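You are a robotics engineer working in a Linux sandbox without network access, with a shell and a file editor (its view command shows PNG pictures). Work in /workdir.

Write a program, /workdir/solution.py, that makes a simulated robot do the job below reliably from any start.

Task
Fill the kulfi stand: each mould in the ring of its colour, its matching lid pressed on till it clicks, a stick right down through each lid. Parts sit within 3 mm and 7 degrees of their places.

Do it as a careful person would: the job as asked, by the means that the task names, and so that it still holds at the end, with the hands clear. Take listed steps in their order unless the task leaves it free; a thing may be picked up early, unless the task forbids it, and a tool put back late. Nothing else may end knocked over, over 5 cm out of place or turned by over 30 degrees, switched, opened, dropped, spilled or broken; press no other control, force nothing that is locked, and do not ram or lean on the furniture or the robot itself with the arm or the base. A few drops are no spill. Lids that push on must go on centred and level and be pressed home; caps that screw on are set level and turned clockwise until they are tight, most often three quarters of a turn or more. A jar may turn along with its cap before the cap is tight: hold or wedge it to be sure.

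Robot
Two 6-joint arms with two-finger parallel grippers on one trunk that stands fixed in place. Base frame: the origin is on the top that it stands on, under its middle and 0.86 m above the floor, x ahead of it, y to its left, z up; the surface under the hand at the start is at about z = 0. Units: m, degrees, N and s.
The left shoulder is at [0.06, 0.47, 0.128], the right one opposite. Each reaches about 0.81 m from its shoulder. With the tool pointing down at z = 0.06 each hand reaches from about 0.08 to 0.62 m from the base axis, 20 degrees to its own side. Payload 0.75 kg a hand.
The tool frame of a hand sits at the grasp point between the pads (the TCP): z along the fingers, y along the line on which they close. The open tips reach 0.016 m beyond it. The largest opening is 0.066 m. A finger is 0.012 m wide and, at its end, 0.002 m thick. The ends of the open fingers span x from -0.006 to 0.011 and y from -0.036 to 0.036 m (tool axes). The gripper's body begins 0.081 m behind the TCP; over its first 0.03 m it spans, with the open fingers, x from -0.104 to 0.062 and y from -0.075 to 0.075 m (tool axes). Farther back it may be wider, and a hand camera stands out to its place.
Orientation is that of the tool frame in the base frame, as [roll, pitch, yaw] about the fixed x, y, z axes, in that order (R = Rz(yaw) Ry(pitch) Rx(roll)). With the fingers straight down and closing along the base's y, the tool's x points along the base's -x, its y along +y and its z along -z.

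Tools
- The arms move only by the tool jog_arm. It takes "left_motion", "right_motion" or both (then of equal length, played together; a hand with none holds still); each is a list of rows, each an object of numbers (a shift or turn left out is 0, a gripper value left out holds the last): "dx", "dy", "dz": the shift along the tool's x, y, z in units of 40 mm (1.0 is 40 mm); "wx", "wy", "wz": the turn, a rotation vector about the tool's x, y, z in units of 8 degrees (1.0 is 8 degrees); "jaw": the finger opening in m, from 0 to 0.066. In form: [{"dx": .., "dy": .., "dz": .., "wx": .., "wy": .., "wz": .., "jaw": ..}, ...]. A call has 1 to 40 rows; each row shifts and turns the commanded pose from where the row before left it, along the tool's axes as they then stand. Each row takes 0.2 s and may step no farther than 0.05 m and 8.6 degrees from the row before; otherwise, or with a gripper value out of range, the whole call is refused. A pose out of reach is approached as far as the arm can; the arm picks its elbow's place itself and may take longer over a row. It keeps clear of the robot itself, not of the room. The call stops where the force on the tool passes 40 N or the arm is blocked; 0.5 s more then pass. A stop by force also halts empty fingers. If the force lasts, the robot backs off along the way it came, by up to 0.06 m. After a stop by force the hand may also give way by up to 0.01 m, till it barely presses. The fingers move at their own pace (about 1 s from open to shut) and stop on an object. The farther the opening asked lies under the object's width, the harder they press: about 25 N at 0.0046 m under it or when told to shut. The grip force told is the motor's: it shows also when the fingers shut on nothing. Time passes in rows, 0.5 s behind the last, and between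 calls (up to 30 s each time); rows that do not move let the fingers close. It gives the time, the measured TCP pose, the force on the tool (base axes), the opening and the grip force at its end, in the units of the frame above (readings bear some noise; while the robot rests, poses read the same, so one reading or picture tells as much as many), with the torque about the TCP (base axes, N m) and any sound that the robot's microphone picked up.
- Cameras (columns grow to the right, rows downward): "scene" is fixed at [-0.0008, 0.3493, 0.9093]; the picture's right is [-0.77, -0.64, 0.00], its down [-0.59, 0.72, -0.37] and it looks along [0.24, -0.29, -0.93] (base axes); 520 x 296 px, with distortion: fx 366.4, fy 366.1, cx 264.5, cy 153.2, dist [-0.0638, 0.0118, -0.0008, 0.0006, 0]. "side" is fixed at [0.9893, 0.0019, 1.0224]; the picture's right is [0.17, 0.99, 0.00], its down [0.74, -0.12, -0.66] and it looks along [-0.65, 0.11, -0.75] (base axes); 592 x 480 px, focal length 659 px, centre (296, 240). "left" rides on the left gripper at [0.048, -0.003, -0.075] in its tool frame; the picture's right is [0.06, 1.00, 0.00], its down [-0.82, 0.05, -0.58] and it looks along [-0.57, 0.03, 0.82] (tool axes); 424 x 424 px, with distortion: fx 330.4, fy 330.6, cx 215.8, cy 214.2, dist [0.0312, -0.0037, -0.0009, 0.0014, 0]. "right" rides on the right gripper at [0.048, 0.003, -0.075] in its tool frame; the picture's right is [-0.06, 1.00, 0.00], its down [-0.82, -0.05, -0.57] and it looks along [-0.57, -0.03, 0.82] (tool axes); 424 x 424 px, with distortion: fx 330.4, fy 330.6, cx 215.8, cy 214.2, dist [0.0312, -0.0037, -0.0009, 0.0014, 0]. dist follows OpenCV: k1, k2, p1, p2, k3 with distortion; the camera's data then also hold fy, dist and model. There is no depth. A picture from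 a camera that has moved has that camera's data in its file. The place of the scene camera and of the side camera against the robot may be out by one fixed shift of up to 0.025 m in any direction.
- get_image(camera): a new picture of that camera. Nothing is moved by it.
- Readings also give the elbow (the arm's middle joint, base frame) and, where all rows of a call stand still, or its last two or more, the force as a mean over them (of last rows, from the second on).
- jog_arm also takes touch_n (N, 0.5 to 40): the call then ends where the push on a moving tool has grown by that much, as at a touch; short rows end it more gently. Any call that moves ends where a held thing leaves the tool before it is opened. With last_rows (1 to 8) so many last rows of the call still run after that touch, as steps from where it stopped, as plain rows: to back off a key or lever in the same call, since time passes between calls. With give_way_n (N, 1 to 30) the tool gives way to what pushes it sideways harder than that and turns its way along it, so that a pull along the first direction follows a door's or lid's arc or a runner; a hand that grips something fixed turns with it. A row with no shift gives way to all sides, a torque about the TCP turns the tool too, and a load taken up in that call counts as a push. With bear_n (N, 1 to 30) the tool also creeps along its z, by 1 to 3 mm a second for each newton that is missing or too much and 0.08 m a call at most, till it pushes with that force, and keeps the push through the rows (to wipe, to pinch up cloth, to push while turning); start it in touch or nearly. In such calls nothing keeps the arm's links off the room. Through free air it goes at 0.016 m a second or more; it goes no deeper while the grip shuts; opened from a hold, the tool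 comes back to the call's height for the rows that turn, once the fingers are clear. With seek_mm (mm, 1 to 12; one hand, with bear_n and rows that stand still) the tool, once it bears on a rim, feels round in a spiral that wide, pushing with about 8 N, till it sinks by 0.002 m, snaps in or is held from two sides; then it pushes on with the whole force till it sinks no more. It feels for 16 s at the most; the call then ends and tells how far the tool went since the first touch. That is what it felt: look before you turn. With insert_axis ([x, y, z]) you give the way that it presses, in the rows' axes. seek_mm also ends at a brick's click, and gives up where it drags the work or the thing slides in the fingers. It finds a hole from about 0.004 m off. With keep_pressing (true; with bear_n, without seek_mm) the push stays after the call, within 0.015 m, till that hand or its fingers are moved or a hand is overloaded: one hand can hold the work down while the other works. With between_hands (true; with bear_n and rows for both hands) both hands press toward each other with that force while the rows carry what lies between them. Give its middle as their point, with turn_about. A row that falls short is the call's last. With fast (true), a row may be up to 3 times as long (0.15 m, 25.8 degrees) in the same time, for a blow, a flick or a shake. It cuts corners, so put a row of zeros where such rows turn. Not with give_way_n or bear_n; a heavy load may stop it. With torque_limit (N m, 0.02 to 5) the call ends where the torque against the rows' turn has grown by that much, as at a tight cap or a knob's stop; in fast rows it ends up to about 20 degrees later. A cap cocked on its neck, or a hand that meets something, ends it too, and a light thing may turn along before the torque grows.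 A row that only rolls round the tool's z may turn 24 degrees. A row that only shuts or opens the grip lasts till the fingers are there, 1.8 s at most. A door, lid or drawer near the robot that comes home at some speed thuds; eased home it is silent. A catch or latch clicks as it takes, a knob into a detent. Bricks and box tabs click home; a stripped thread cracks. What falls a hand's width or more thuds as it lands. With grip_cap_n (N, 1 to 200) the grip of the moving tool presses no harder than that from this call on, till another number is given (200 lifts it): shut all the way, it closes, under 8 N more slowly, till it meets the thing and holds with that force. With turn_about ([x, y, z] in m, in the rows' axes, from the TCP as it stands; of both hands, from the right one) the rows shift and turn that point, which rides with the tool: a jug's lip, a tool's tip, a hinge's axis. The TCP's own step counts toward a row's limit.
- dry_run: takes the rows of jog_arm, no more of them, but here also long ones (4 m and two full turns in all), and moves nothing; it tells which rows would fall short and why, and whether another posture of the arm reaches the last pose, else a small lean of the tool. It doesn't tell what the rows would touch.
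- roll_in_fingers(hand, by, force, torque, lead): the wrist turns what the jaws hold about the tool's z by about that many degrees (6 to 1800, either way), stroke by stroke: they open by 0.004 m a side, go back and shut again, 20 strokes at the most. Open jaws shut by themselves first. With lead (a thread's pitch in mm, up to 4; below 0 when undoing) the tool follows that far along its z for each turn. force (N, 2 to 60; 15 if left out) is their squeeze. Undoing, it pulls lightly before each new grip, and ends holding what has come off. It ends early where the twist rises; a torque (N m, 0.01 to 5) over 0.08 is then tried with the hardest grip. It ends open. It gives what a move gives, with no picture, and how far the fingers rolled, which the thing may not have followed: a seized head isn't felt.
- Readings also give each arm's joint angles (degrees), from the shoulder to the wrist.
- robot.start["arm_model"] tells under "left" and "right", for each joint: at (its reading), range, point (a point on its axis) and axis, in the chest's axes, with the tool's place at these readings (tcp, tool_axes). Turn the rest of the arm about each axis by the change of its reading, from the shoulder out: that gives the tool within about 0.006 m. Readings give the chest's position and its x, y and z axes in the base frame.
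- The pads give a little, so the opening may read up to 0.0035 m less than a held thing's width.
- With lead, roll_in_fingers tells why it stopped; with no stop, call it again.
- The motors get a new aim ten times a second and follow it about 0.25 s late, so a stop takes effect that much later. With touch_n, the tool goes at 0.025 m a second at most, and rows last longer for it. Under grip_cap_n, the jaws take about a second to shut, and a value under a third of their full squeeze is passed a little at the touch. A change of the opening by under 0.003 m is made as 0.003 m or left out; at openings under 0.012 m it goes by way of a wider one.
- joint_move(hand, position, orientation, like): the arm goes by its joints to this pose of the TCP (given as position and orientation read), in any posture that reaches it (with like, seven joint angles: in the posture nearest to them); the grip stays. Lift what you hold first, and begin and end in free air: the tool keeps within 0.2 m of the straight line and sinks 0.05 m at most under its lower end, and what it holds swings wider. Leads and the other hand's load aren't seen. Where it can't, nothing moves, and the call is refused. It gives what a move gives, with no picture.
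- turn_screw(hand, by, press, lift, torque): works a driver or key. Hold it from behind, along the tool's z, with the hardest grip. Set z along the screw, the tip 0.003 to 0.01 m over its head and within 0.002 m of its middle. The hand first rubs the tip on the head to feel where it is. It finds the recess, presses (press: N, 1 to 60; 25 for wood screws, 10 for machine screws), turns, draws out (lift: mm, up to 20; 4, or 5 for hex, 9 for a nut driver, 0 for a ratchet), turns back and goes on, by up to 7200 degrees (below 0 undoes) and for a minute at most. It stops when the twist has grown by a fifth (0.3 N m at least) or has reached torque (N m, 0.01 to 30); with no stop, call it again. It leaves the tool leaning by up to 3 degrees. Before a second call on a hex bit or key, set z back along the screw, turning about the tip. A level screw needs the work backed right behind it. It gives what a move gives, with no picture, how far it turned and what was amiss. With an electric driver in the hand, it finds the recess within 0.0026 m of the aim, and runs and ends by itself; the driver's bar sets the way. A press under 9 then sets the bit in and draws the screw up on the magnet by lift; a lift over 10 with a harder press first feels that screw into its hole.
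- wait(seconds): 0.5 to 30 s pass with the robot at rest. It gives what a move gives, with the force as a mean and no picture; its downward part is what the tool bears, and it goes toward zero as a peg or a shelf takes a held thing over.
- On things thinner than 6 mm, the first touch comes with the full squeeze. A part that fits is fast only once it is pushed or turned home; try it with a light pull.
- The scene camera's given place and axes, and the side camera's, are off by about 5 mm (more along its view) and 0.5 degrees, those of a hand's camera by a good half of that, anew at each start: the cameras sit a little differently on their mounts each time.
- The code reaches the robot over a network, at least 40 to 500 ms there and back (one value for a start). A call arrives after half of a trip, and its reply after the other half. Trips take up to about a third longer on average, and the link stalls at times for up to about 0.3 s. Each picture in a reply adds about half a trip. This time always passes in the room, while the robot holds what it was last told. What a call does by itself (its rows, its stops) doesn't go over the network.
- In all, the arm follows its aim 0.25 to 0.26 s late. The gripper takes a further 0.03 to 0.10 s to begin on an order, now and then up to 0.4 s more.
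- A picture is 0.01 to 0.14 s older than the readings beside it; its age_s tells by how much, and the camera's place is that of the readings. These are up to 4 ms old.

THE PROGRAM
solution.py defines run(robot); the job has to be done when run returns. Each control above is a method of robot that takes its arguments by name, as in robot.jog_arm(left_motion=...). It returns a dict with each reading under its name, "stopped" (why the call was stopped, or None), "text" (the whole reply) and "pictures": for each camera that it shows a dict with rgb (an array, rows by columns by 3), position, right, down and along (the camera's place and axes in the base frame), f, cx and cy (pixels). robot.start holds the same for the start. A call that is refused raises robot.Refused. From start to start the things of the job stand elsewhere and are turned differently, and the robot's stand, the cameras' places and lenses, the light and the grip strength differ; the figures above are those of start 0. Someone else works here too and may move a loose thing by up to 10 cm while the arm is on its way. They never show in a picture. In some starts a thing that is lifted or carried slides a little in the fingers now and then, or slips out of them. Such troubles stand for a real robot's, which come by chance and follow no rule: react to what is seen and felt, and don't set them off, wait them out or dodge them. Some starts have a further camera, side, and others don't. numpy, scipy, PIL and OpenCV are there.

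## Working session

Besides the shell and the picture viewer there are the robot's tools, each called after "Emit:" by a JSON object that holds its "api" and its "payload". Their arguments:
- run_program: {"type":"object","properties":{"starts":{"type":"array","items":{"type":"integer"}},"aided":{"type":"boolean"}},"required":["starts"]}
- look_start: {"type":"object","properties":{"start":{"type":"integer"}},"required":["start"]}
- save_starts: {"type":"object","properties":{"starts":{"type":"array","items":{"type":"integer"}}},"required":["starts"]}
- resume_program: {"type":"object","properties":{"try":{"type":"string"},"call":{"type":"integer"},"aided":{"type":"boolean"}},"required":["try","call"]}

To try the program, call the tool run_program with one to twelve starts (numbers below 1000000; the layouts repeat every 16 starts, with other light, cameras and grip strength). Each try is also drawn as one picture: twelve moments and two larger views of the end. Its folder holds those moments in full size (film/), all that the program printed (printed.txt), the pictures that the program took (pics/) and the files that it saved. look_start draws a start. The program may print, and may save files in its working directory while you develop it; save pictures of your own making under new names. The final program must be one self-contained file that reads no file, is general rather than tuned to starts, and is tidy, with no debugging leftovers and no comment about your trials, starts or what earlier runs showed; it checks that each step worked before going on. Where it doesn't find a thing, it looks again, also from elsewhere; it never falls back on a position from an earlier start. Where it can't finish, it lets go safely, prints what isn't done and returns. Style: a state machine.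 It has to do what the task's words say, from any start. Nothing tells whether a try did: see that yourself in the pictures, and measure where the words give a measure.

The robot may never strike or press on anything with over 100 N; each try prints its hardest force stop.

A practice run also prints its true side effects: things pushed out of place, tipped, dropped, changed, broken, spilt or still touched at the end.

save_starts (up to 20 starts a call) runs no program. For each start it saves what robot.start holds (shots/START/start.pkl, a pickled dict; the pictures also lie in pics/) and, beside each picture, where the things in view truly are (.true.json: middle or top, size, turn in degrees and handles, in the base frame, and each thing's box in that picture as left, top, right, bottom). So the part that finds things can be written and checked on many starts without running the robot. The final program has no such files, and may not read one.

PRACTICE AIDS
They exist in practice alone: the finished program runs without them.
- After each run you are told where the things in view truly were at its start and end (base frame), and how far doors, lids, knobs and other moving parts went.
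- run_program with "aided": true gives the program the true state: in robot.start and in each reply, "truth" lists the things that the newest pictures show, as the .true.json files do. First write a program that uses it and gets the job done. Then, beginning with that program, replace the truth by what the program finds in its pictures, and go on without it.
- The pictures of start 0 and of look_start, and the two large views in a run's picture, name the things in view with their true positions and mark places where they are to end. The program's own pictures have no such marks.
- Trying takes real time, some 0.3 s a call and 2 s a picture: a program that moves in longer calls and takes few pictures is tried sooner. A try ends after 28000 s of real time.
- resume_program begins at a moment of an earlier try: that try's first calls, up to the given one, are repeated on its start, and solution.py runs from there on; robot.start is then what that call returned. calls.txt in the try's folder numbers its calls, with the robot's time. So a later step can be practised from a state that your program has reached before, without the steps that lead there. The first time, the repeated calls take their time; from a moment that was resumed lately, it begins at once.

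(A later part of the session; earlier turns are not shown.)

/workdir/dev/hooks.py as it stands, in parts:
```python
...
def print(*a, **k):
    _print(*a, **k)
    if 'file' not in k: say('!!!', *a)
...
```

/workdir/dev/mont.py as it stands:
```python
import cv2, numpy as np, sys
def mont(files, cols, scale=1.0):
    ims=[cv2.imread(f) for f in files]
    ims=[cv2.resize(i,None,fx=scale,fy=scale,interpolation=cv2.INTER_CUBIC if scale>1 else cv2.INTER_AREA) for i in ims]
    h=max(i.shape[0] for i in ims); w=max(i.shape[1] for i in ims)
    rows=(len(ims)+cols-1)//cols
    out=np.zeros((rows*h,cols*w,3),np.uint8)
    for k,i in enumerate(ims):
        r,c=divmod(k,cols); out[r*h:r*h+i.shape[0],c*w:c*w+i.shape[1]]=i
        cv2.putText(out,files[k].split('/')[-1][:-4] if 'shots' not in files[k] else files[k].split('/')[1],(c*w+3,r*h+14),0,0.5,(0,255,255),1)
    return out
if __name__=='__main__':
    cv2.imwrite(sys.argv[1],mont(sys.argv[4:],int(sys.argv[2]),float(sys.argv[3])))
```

```bash
cd /workdir && awk '/SET_DOWN \(.stick/{f=1} f&&/lowered/{print; f=0}' runs/034_start57203/log.txt | cut -c1-120; python3 - <<'P'
import json,glob,numpy as np
fs=sorted(glob.glob('runs/033_start57203/pics/*_left.json'),key=lambda f:int(f.split('/')[-1].split('_')[0]))
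print(' '.join(f.split('/')[-1].split('_')[0] for f in fs[75:150]))
P
grep -n get_image runs/033_start57203/calls.txt | sed -n '75,150p' | cut -d' ' -f1 | cut -d: -f2 | tr '\n' ' '
```

```text
272  480     lowered: miss [ 0.3 -0.5  2.8] F [-0.1  2.   8.8]
293  523     lowered: miss [ 0.8 -1.   3.1] F [-0.7  0.7  9.4]
314  560     lowered: miss [0.5 0.4 1.5] F [0.5 0.5 5. ]
353  644     lowered: miss [ 0.7 -0.1  1.6] F [ 3.  -3.   1.5]
374  680     lowered: miss [ 0.4  0.2 -1. ] F [-0.6  2.7  2.1]
364 370 372 374 377 379 381 383 385 387 389 391 394 396 398 400 407 409 412 416 418 421 425 427 431 435 437 442 446 453 455 457 459 461 463 465 467 469 471 474 476 478 480 482 488 490 494 500 502 504 506 508 510 512 514 517 519 521 523 525 527 529 531 541 543 545 547 549 551 553 555 557 560 562 564
322 328 330 332 334 336 338 340 342 344 346 348 350 352 354 356 362 364 367 371 373 376 380 382 385 389 391 396 400 406 408 410 412 414 416 418 420 422 424 426 428 430 432 434 440 442 445 451 453 455 457 459 461 463 465 467 469 471 473 475 477 479 481 490 492 494 496 498 500 502 504 506 508 510 512 514 
```

```bash
cd /workdir && python3 dev/mont.py /tmp/m.png 6 0.5 $(for n in 407 409 412 416 418 421 425 427 431 435 437 442; do echo runs/033_start57203/pics/${n}_left.png; done)
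```

```text
(no output)
```

View /tmp/m.png

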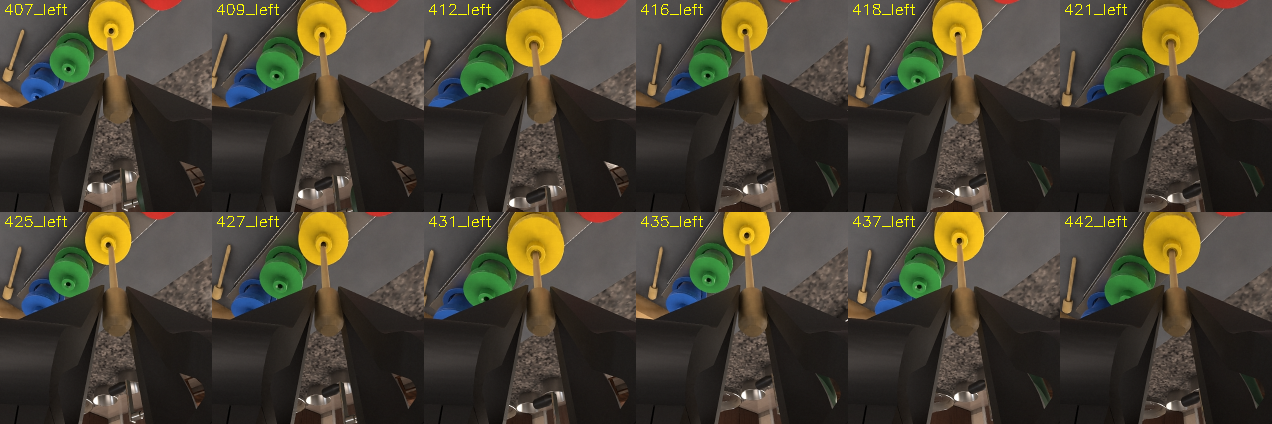

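```bash
cd /workdir && sed -n 365,371p runs/033_start57203/calls.txt; cat > solution.py <<'P'
import numpy as np, cv2
from scipy.spatial.transform import Rotation
def run(robot):
    r=robot.start
    def show(tag,r): print(tag,r['left_position'],r['left_orientation'],'F',r['left_ft_force'],r['left_finger_gap'],(r.get('stopped') or '')[:60],r.get('heard'))
    def look(n):
        p=robot.get_image(camera='left'); cv2.imwrite(f'b{n}.jpg',np.asarray(p['pictures']['left']['rgb'])[...,::-1])
        print('   ',[(t['name'][:11],t['centre'],t['tilt']) for t in p['truth'] if abs(t['centre'][0]-.32)<.02 and abs(t['centre'][1]-.234)<.02])
    show('start',r); look(0)
    for k in range(9):
        R=Rotation.from_euler('xyz',r['left_orientation'],degrees=True).as_matrix(); d=R.T@[0,0,-0.003/0.04]
        r=robot.jog_arm(left_motion=[dict(dx=d[0],dy=d[1],dz=d[2])]*2); show(k,r)
        if r['left_ft_force'][2]>24: break
    look(1)
P
```

```text
365 668.0 s jog_arm
366 670.3 s jog_arm
367 670.5 s get_image
368 675.2 s jog_arm
369 678.1 s jog_arm
370 679.8 s jog_arm
371 680.1 s get_image
```

Emit:
{"api": "resume_program", "payload": {"try": "033_start57203", "call": 368, "aided": true}}

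```text
start 57203: the program ran to its end; ended at 677 s after 3 calls; force stops 0; side effects: kulfi lid yellow is still touched; kulfi stick is still touched; picture: runs/035_start57203/film.png
truly, at the start (base frame, m): red kulfi mould middle [0.209, 0.131, 0.046], turned -54.0 degrees; kulfi stick middle [0.236, -0.024, 0.062], turned -90.0 degrees; yellow kulfi mould middle [0.126, 0.294, 0.019], turned 60.0 degrees; kulfi stick middle [0.296, -0.024, 0.062], turned -90.0 degrees; green kulfi mould middle [0.177, 0.008, 0.046], turned 102.0 degrees; kulfi stick middle [0.356, -0.024, 0.062], turned -90.0 degrees; blue kulfi mould middle [0.138, 0.222, 0.019], turned 91.0 degrees; kulfi stick middle [0.416, -0.025, 0.062], turned -90.0 degrees; red mould lid middle [0.375, 0.424, 0.02], turned 70.0 degrees; yellow mould lid middle [0.438, 0.041, 0.02], turned -117.0 degrees; green mould lid middle [0.265, 0.415, 0.02], turned -90.0 degrees; blue mould lid middle [0.461, 0.327, 0.02], turned 70.0 degrees; spice box lid middle [0.3, -0.53, 0.072], turned -90.0 degrees; round spice box middle [0.3, -0.53, 0.028], turned -90.0 degrees; peanut meal bowl middle [0.2, -0.34, 0.019], turned -90.0 degrees; kulfi stand middle [0.32, 0.2, 0.032], turned -90.0 degrees
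truly, at the end (base frame, m): red kulfi mould middle [0.321, 0.301, 0.055], turned -20.0 degrees; kulfi stick middle [0.236, -0.024, 0.062], turned -90.0 degrees; yellow kulfi mould middle [0.321, 0.233, 0.055], turned -149.0 degrees; kulfi stick middle [0.322, 0.23, 0.083], turned -67.0 degrees; green kulfi mould middle [0.32, 0.165, 0.055], turned 134.0 degrees; kulfi stick middle [0.265, 0.059, 0.013], turned 11.0 degrees; blue kulfi mould middle [0.321, 0.097, 0.055], turned -85.0 degrees; kulfi stick middle [0.321, 0.301, 0.08], turned -118.0 degrees; red mould lid middle [0.321, 0.301, 0.095], turned 44.0 degrees; yellow mould lid middle [0.322, 0.23, 0.095], turned -107.0 degrees; green mould lid middle [0.32, 0.165, 0.095], turned -121.0 degrees; blue mould lid middle [0.321, 0.097, 0.095], turned -96.0 degrees; kulfi stand middle [0.32, 0.2, 0.032], turned -90.0 degrees; grey parts board middle [0.325, 0.2, 0.024], turned -90.0 degrees; spice box lid middle [0.3, -0.53, 0.072], turned -90.0 degrees; round spice box middle [0.3, -0.53, 0.028], turned -90.0 degrees
truly, parts that move: lime press lever turns from 0 (shut) to 100 (open) degrees: 100 at the start, 100 to 100 on the way, 100 at the end; coffee mill crank turns from 0 (shut) to 360 (open) degrees: 0 at the start, 0 to 0 on the way, 0 at the end; coconut scraper crank turns from 0 (shut) to 360 (open) degrees: 0 at the start, 0 to 0 on the way, 0 at the end
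start [0.323, 0.2212, 0.1246] [173.9, 8.5, 132.4] F [-0.6, 0.1, 16.2] 0.0129  None
    [('yellow kulf', [0.321, 0.233, 0.055], 3), ('kulfi stick', [0.322, 0.231, 0.084], 1), ('yellow moul', [0.322, 0.231, 0.095], 3)]
0 [0.3232, 0.2206, 0.1241] [174.0, 9.1, 132.3] F [-6.0, 2.8, 26.3] 0.0129  None
    [('yellow kulf', [0.321, 0.233, 0.055], 3), ('kulfi stick', [0.322, 0.23, 0.083], 1), ('yellow moul', [0.322, 0.231, 0.095], 3)]
```

```bash
cd /workdir && ls && cat build.sh && wc -l src/*.py && cat src/e_job.py
```

```text
build.sh
dev
pics
runs
shots
solution.py
src
src_013
src_018
src_022
src_024
src_031
src_033
start0
#!/bin/sh
# build.sh [dev]  -> solution.py
cd /workdir && python3 - "$1" <<'P'
import sys,glob
text="\n\n\n".join(open(f).read().strip("\n") for f in sorted(glob.glob("src/*.py")))+"\n"
if sys.argv[1]: text+=open("dev/hooks.py").read()
if sys.argv[1] not in ("","dev"): text+=open(f"dev/{sys.argv[1]}.py").read()
open("solution.py","w").write(text); compile(text,"solution.py","exec"); print(len(text.splitlines()),"lines")
P
  240 src/a_base.py
  376 src/b_vision.py
  271 src/c_hand.py
  287 src/d_plan.py
  463 src/e_job.py
 1637 total
# ------------------------------------------------------------------------------------------ job

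KINDS = ("mould", "lid", "stick")
DEPTH = {"mould": MOULD_DEPTH, "lid": LID_DEPTH, "stick": STICK_DEPTH}
SEAT_LEVEL = {"mould": RING_TOP - MOULD_DEPTH, "lid": 0.0835, "stick": 0.026}
MOST_TRIES, MOST_FUMBLES = 9, 4     # how often a step is taken up, and how often it may fail with one grip

# Where the camera looks, from the stand's middle (away from the robot, and to the worker's side),
# then which way it looks and how far off the vertical.
TOUR = [(0.0, 0.0, 0, 20), (0.0, 0.09, 60, 8), (-0.14, 0.18, -30, 5), (-0.14, 0.18, -50, 30), (0.08, 0.18, -90, 5),
        (0.0, -0.09, -150, 5), (-0.16, -0.05, -90, 20), (0.0, -0.09, -90, 22), (0.02, -0.09, -55, 22)]


class State(Enum):
    PREPARE = auto()
    SURVEY = auto()
    CHOOSE = auto()
    APPROACH = auto()
    GRIP = auto()
    CARRY = auto()
    ENTER = auto()
    SET_DOWN = auto()
    CHECK = auto()
    PRESS = auto()
    RECOVER = auto()
    FINISH = auto()
    END = auto()


class Job:
    """The state machine. A step is a kind of part and the colour of the ring that it goes to."""

    def __init__(self, robot):
        self.robot = robot
        self.hand = self.stand = self.area = self.calibration = None
        self.loose, self.holders, self.failed_grips = [], [], []
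        self.seated, self.begun, self.clicked, self.tries = {}, set(), set(), Counter()
        self.step = self.part = self.grip = self.spot = self.release = None
        self.gripped = self.held = None     # the part in the tool's frame: as it was taken, and as it was last seen
        self.clear = 0.0                    # how high the tool has to be before the part in it may move sideways
        self.fumbles = self.surveys = 0
        self.surveyed = False

    def run(self):
        handlers = {State.PREPARE: self.prepare, State.SURVEY: self.survey, State.CHOOSE: self.choose,
                    State.APPROACH: self.approach, State.GRIP: self.take, State.CARRY: self.carry,
                    State.ENTER: self.enter, State.SET_DOWN: self.set_down, State.CHECK: self.check,
                    State.PRESS: self.press, State.RECOVER: self.recover, State.FINISH: self.finish}
        state, setbacks = State.PREPARE, 0
        while state is not State.END:
            try:
                state = handlers[state]()
            except (Setback, self.robot.Refused) as reason:
                print(f"{state.name.lower()}: {reason}")
                setbacks += 1
                hopeless = self.area is None or setbacks > (40 if self.held is None else 50)
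                state = State.END if state is State.FINISH else State.FINISH if hopeless else State.RECOVER
        missing = [f"the {kind} at the {colour} ring" for kind in KINDS for colour in COLOURS
                   if not self.done((kind, colour))]
        print("Not done: " + ", ".join(missing) if missing else "The stand is filled.")

    # ------------------------------------------------------------------------ what is known

    def done(self, step):
        return step in self.seated and (step[0] != "lid" or step in self.clicked)

    def below(self, step):
        """The ring and the parts that a step's part goes onto."""
        kind, colour = step
        steps = [(other, colour) for other in KINDS[:KINDS.index(kind)]]
        return [self.stand.ring(colour)] + [self.seated.get(lower) or self.seat(lower) for lower in steps]

    def seat(self, step):
        """The step's part as it is to end."""
        kind, colour = step
        foot = self.stand.ring(colour).foot * [1, 1, 0] + SEAT_LEVEL[kind] * UP
        return Part(kind, "wood" if kind == "stick" else colour, foot, UP, 0.0 if kind == "lid" else DEPTH[kind])

    def misfit(self, part, step):
        """How far a part's top is beside its place, and how far above it."""
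        top = part.at(part.height) - self.seat(step).at(part.height)
        return np.hypot(top[0], top[1]), top[2]

    def in_place(self, part, step):
        beside, above = self.misfit(part, step)
        if part.kind == "lid" and step not in self.clicked:
            return beside < 0.006 and above < 0.0042 and part.tilt < 6.5
        return beside < (0.004 if part.kind == "stick" else 0.003) and above < 0.0028 and part.tilt < 4

    def askew(self, part, step):
        """Is a part in or on its seat, so that it only has to be set straight and pushed home?"""
        beside, above = self.misfit(part, step)
        highest = {"mould": 0.003, "lid": 0.006, "stick": 0.05}[part.kind]
        return step in self.clicked or beside < 0.02 and above < highest

    def note(self, part, step):
        """Take note of what has been found at a seat: the step's part, well or badly placed, or nothing."""
        self.seated.pop(step, None)
        if part is None:
            self.clicked.discard(step)
        elif self.in_place(part, step):
            self.seated[step] = part
        else:
            self.loose.append(part)

    def things(self):
        return self.loose + list(self.seated.values()) + self.holders

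    def alike(self, part):
        """The other known things that share a part's colour."""
        rings = [self.stand.ring(colour) for colour in COLOURS]
        return [other for other in rings + self.things() if other.colour == part.colour and other is not part]

    def planner(self, spare=()):
        return Planner(self.hand, self.area, [part for part in self.things() if part not in spare], self.failed_grips)

    def travel(self, pose, jaw=None):
        self.hand.glide(self.planner().route(pose, self.hand.gap if jaw is None else jaw, self.held), jaw)

    def look_at(self, point, distance, heading, slant):
        pose = self.planner().viewpoint(point, distance, heading, slant, self.held)
        if pose is None:
            raise Setback("no place to look from")
        self.travel(pose, OPEN if self.held is None else None)
        return self.hand.look()

    def examine(self, views, step, over=()):
        """The step's part, if the views show it in or on its seat; the mould may lean in its ring."""
        seat, ring = self.seat(step), self.stand.ring(step[1])
        if seat.kind == "stick":
            if (lid := self.examine(views, ("lid", ring.colour), [seat])) is None:
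                return None
            seat = replace(seat, foot=lid.at(SEAT_LEVEL["stick"] - SEAT_LEVEL["lid"]), axis=lid.axis)
            pivot, leans, beside, tilt, clutter = lid.at(LID_HEIGHT), (), 0.0004, 1, []
        else:
            pivot, leans, beside, tilt = ring.foot, (6, 12), 0.002 if seat.kind == "lid" else 0.001, 3
            clutter = [*self.below(step), *over]
        rises = [0.001] if seat.kind == "lid" else np.arange(0, DEPTH[seat.kind], 0.006)
        guesses = [replace(seat.shifted(rise * seat.axis), sunk=max(seat.sunk - rise, 0.0)) for rise in rises]
        guesses += [seat.turned(pivot, from_rotvec(np.radians(lean) * toward(way)))
                    for lean in leans for way in range(0, 360, 45)]
        search = Search(views, seat.colour, clutter[:1], self.area)
        guess = max(guesses, key=lambda part: search.score(part) - 0.006 * part.tilt)
        fit = fit_part(views, guess, (beside, beside, 0.002 if seat.kind == "lid" else 0.003), tilt, WIDE_REACHES,
                       clutter, Pose(pivot, frame_about(seat.axis)))
        return fit.part if fit.quality > 0.5 and search.score(fit.part) > 0.3 else None

    # ------------------------------------------------------------------------------- states

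    def prepare(self):
        """Find the stand, choose the nearer arm, park the other one, and balance the camera on the grey board."""
        hands = [Hand(self.robot, side) for side in ("left", "right")]
        self.stand = first_stand(self.robot, hands)
        self.hand, idle = sorted(hands, key=lambda hand: flat_distance(hand.chain.shoulder, self.stand.centre))
        park(idle)
        self.area, self.calibration = Area(self.stand), Calibration(self.hand, self.stand)
        view = self.look_at(self.area.pose.apply(0.04 * UP), 0.32, 0, 20)
        board = view.silhouette([self.area.pose.apply(circle(0.13, BOARD_TOP))]) & ~view.hidden
        self.hand.gains = self.hand.gains * grey_gains(view.rgb[board])
        return State.SURVEY

    def survey(self):
        """Look over the whole work area, and find out anew what is seated and where the rest lies."""
        views, side = [], self.hand.chain.sign
        swing = (0, 25, -25)[self.surveys % 3]
        self.surveys += 1
        for across, along, heading, slant in TOUR:
            point = self.area.pose.apply([across, along * side, 0.04])
            views.append(self.look_at(point, 0.32, (heading + swing) * side, slant))
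            if not self.tries:
                self.calibration.add(views[-1])
        close = {colour: [self.look_at(self.stand.ring(colour).at(0.035), 0.2, swing, 38)]
                 for colour in COLOURS if ("mould", colour) in self.begun}
        self.area = Area(self.stand)
        self.loose = []
        for colour in close:
            self.review(views + close[colour], colour)
        for colour in (*COLOURS, "wood"):
            known = [part for part in self.loose + list(self.seated.values()) if part.colour == colour]
            wanted = [kind for kind in KINDS for ring in COLOURS
                      if colour == ("wood" if kind == "stick" else ring)]
            for part in known:
                wanted.remove(part.kind)
            search = Search(views, colour, known + [self.stand.ring(colour)] if colour in COLOURS else known, self.area)
            while wanted and (part := search.find(set(wanted))):
                wanted.remove(part.kind)
                self.loose.append(part)
        for part in self.loose:
            self.area.take_in(part)
        self.holders = self.holders or [replace(part, kind="holder", sunk=0.0) for part in self.loose
                                        if part.kind == "stick" and part.tilt < 10]
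        self.surveyed = True
        return State.CHOOSE

    def review(self, views, colour):
        """Settle what the views show at one ring. The topmost part there vouches for those under it."""
        steps = [(kind, colour) for kind in KINDS if (kind, colour) in self.begun]
        while steps:
            step = steps.pop()
            part = self.examine(views, step)
            self.note(part, step)
            if part is not None:
                self.seated.update({lower: self.seat(lower) for lower in steps if lower not in self.seated})
                return

    def choose(self):
        """Take up the next step: all moulds first, upright ones before lying ones, then lids, then sticks."""
        for kind in KINDS:
            steps = [(kind, colour) for colour in COLOURS if not self.done((kind, colour))
                     and self.tries[kind, colour] < MOST_TRIES
                     and all(self.done((other, colour)) for other in KINDS[:KINDS.index(kind)])]
            pairs = [(step, part) for step in steps for part in self.candidates(step)]
            if pairs:
                self.step, self.part = min(pairs, key=self.urgency)
                self.tries[self.step] += 1
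                self.surveyed = False
                return State.PRESS if self.step in self.seated else State.APPROACH
            if steps:
                self.tries.update(steps * 2)
                return State.SURVEY
        return State.FINISH if self.surveyed else State.SURVEY

    def candidates(self, step):
        """The parts that can serve a step. A stick that stands in another lid stays with that one."""
        kind, colour = step
        if step in self.seated:
            return [self.seated[step]]
        others = [(kind, other) for other in COLOURS if kind == "stick" and other != colour]
        return [part for part in self.loose if part.kind == kind and part.colour in ("wood", colour)
                and not any(self.askew(part, other) for other in others)]

    def urgency(self, pair):
        (step, part), shoulder = pair, self.hand.chain.shoulder
        return (not self.askew(part, step), self.tries[step] // 2, part.tilt > 45,
                flat_distance(self.seat(step).foot, shoulder), -flat_distance(part.foot, shoulder))

    def approach(self):
        """Plan a grip, go to it, and see that the part is still there."""
        part, seat = self.part, self.seat(self.step)
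        planner = self.planner([part, *self.below(self.step)])
        self.grip, self.spot = planner.errand(part, seat, DEPTH[part.kind] + HOVER)
        self.failed_grips.append(self.grip)
        self.travel(backed_off(self.grip), OPEN)
        view = self.hand.look()
        if not self.still_there(view, part):
            return State.SURVEY
        clutter = [other for other in self.alike(part) if other.kind != "holder"]
        fit = fit_part([view], part, (0.002, 0.002, 0.0007), 1.5, WIDE_REACHES, clutter)
        if fit.quality > 0.6:
            self.loose[self.loose.index(part)] = self.part = fit.part
            self.grip = pose_for(part.carried(self.grip.inverse()), fit.part, self.grip.R)
        return State.GRIP

    def still_there(self, view, part):
        seen, filled, _ = view.overlap(part, view.labels(part.colour))
        return seen < 0.15 or filled > (0.5 if part.kind == "stick" else 0.7)

    def take(self):
        """Close in on the part and grip it."""
        hand, part, handling = self.hand, self.part, HANDLING[self.part.kind]
        hand.line(backed_off(self.grip, 0.028), 0.015)
        if not self.still_there(hand.look(), part):
            raise Setback(f"the {part.name} is no longer there")
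        hand.line(backed_off(self.grip, 0.02), 0.008, handling.opening)
        if hand.lower(self.grip, 9) > 0.003:
            raise Setback(f"something is in the way of the {part.name}")
        hand.jaws(0.0, handling.force)
        if not handling.holds(hand.gap):
            raise Setback(f"the {part.name} is not between the fingers")
        held = part.carried(hand.pose.inverse())
        self.gripped = self.held = replace(held, foot=held.foot * [1, 0, 1], axis=unit(held.axis * [1, 0, 1]), sunk=0.0)
        self.clear, self.fumbles = hand.pose.p[2] + max(handling.lift, part.sunk + 0.015), 0
        self.loose.remove(part)
        self.begun.add(self.step)
        self.failed_grips.pop()
        if self.askew(part, self.step):
            self.spot, self.release = None, pose_for(self.held, self.seat(self.step), hand.pose.R)
            return State.SET_DOWN
        return State.CARRY

    def holds(self):
        return self.held is not None and HANDLING[self.held.kind].holds(self.hand.gap)

    def measure_held(self, view, sunk=0.0):
        """Find anew how the part lies in the fingers. Gives how far that has turned it from what was known."""
        if not self.holds():
            raise Setback(f"the {self.held.name} has left the fingers")
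        known = self.held
        for prior in (self.gripped, known):
            if (held := self.hand.fit_held(view, replace(prior, sunk=sunk), self.alike(known))) is not None:
                self.held = replace(held, sunk=0.0)
                return angle_between(known.axis, held.axis)
        raise Setback(f"the {known.name} cannot be made out in the fingers")

    def goal(self):
        """Where the held part is to be set down, straight under the mouth that takes it, and how deep it goes in."""
        if self.spot:
            return self.spot, 0.0
        seat, base = self.seat(self.step), self.below(self.step)[-1]
        return seat.shifted((base.at(base.height) - seat.foot) * [1, 1, 0]), DEPTH[seat.kind]

    def carry(self):
        """Bring the part over its goal, or over a free spot if it is held amiss, and see how it is held there."""
        hand = self.hand
        if hand.pose.p[2] < self.clear - 0.003:
            hand.rise(self.clear - hand.pose.p[2])
        self.clear = 0.0
        goal, depth = self.goal()
        planner = self.planner(() if self.spot else self.below(self.step))
        cost, self.release = planner.release(self.held, goal, depth + HOVER)
        if cost == np.inf or self.fumbles >= MOST_FUMBLES and not self.spot:
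            self.spot = self.planner().refuge(self.held)
            return State.CARRY
        self.travel(self.release.shifted((depth + HOVER) * UP))
        view = hand.look()
        try:
            if self.measure_held(view) > 6 and self.fumbles < 2 * MOST_FUMBLES:
                self.fumbles += 1
                return State.CARRY
        except Setback:
            if not self.spot or not self.holds():
                raise
        if goal.kind == "stick" and not self.spot:
            *under, lid = self.below(self.step)
            clutter = [*under, self.held.carried(hand.pose)]
            fit = fit_part([view], lid, (0.0015, 0.0015, 0.0004), 1.5, NEAR_REACHES, clutter)
            if fit.quality > 0.7:
                self.seated["lid", lid.colour] = fit.part
        self.release = pose_for(self.held, self.goal()[0], self.release.R)
        return State.SET_DOWN if self.spot else State.ENTER

    def enter(self):
        """Centre the part over the mouth that takes it, and ease it in."""
        hand, (goal, depth) = self.hand, self.goal()
        hand.line(self.release.shifted((depth + 0.01) * UP), 0.008)
        if self.measure_held(hand.look()) > 4:
            raise Setback(f"the {goal.name} has turned in the fingers")
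        self.release = pose_for(self.held, goal, self.release.R)
        self.clear = self.release.p[2] + depth + 0.012
        tolerance = 0.0008 if goal.kind == "lid" else 0.0013
        hand.settle(self.release.shifted((depth + 0.003) * UP), self.held.foot, tolerance)
        if goal.kind != "lid":
            free = hand.force[2]
            if hand.lower(self.release.shifted((depth - 0.018) * UP), 8) > 0.003 or hand.force[2] > free + 6:
                raise Setback(f"the {goal.name} does not go in")
        if goal.kind == "stick" and self.measure_held(hand.look(), 0.018) > 13:
            raise Setback("the stick has been pushed aside")
        return State.SET_DOWN

    def set_down(self):
        """Let the part down all the way while feeling for resistance, let go and draw back."""
        hand, kind, clicks = self.hand, self.held.kind, self.hand.clicks
        if self.spot:
            hand.lower(self.release.shifted(tips_under_board(self.release, HANDLING[kind].opening) * UP), 8)
        elif hand.lower(self.release.shifted(-0.001 * (kind == "stick") * UP), 16 if kind == "stick" else 9) > 0.005:
            raise Setback(f"the {self.held.name} does not go down")
        if kind == "lid" and hand.clicks > clicks:
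            self.clicked.add(self.step)
        hand.let_go(HANDLING[kind].opening)
        placed, self.held = self.held.carried(hand.pose), None
        hand.line(backed_off(hand.pose, 0.04), 0.015)
        if self.spot:
            self.loose.append(placed)
            return State.SURVEY
        self.seated[self.step] = self.seat(self.step)
        return State.CHECK

    def check(self):
        """Look at the part that has just been set down or pressed."""
        seat = self.seat(self.step)
        view = self.look_at(seat.at(seat.height - 0.01), 0.18, heading_of(-self.hand.pose.R[:, 0]), 38)
        part = self.examine([view], self.step)
        if part is None or not self.in_place(part, self.step):
            return State.SURVEY
        self.seated[self.step] = part
        return State.CHOOSE

    def press(self):
        """Press a lid with a fingertip on each side of its boss, harder and harder till it clicks."""
        hand, lid, clicks = self.hand, self.seated[self.step], self.hand.clicks
        level = self.seat(self.step).shifted((lid.middle - self.seat(self.step).foot) * [1, 1, 0] + 0.001 * UP)
        _, pose = self.planner([lid, *self.below(self.step)]).grip(level, 0)
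        if pose is None:
            raise Setback(f"the {lid.name} cannot be reached")
        self.travel(pose.shifted(0.03 * UP), 0.028)
        hand.settle(pose.shifted(0.004 * UP), GRIP_POINT, 0.0012)
        hand.line(pose.shifted(-0.002 * UP), 0.004)
        rest = hand.aimed
        for force in range(6, 39, 4):
            hand.push(rest, force)
            if hand.clicks > clicks or hand.force[2] > 33:
                break
        # A lid that stays silent under two full presses, and lies level and low, was home already.
        if hand.clicks > clicks or self.tries["press", self.step]:
            self.clicked.add(self.step)
        self.tries["press", self.step] += 1
        self.failed_grips.append(pose)
        hand.follow([rest])
        hand.rise(0.04)
        return State.CHECK

    def recover(self):
        """After a setback: go on with a part that is still held, else let go, draw back and look anew."""
        self.fumbles += 1
        if self.holds() and self.fumbles < 3 * MOST_FUMBLES and self.step not in self.clicked:
            return State.CARRY
        self.empty_hand()
        return State.SURVEY

    def empty_hand(self):
        """Lower what is still held till it rests on something, let go and rise."""
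        hand = self.hand
        if self.holds() and self.step not in self.clicked:
            with suppress(Setback):
                hand.lower(hand.pose.shifted((BOARD_TOP - self.held.carried(hand.pose).bottom) * UP), 8)
        self.held = None
        hand.let_go(min(hand.gap + 0.025, OPEN))
        hand.rise(0.04)

    def finish(self):
        """Leave the hand empty and clear of the stand."""
        if self.held is not None:
            self.empty_hand()
        if self.hand is not None:
            park(self.hand)
        return State.END


def park(hand):
    """Lift a hand and take it to its own side, high over everything."""
    target = Pose(np.array([0.3, 0.46 * hand.chain.sign, 0.3]), aim(0))
    lifted = hand.raised(hand.joints, max(0.27 - hand.pose.p[2], 0.0))
    hand.glide(joint_path([hand.joints, lifted, hand.joints_for(target)]))


def first_stand(robot, hands):
    """Look for the stand: from the fixed cameras, again with the arms out of the way, then from the hands."""
    def plain_and_balanced(picture):
        return [View(picture, camera_pose(picture), gains) for gains in (1.0, grey_gains(picture["rgb"]))]

    def views():
        fixed = [name for name in ("scene", "side") if name in robot.start["pictures"]]
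        for name in fixed:
            yield from plain_and_balanced(robot.start["pictures"][name])
        for hand in hands:
            park(hand)
        for name in fixed:
            yield from plain_and_balanced(robot.get_image(camera=name)["pictures"][name])
        for hand in hands:
            for y, heading in ((0.4, -30), (0.3, -60), (0.15, -30), (0.1, -90)):
                pose = Pose(np.array([0.25, y * hand.chain.sign, 0.28]), aim(heading * hand.chain.sign, -10))
                hand.glide(joint_path([hand.joints, hand.joints_for(pose)]))
                yield hand.look()
            park(hand)

    for view in views():
        if (stand := find_stand(view)) is not None:
            return stand
    raise Setback("the stand was not found")


def run(robot):
    Job(robot).run()
```

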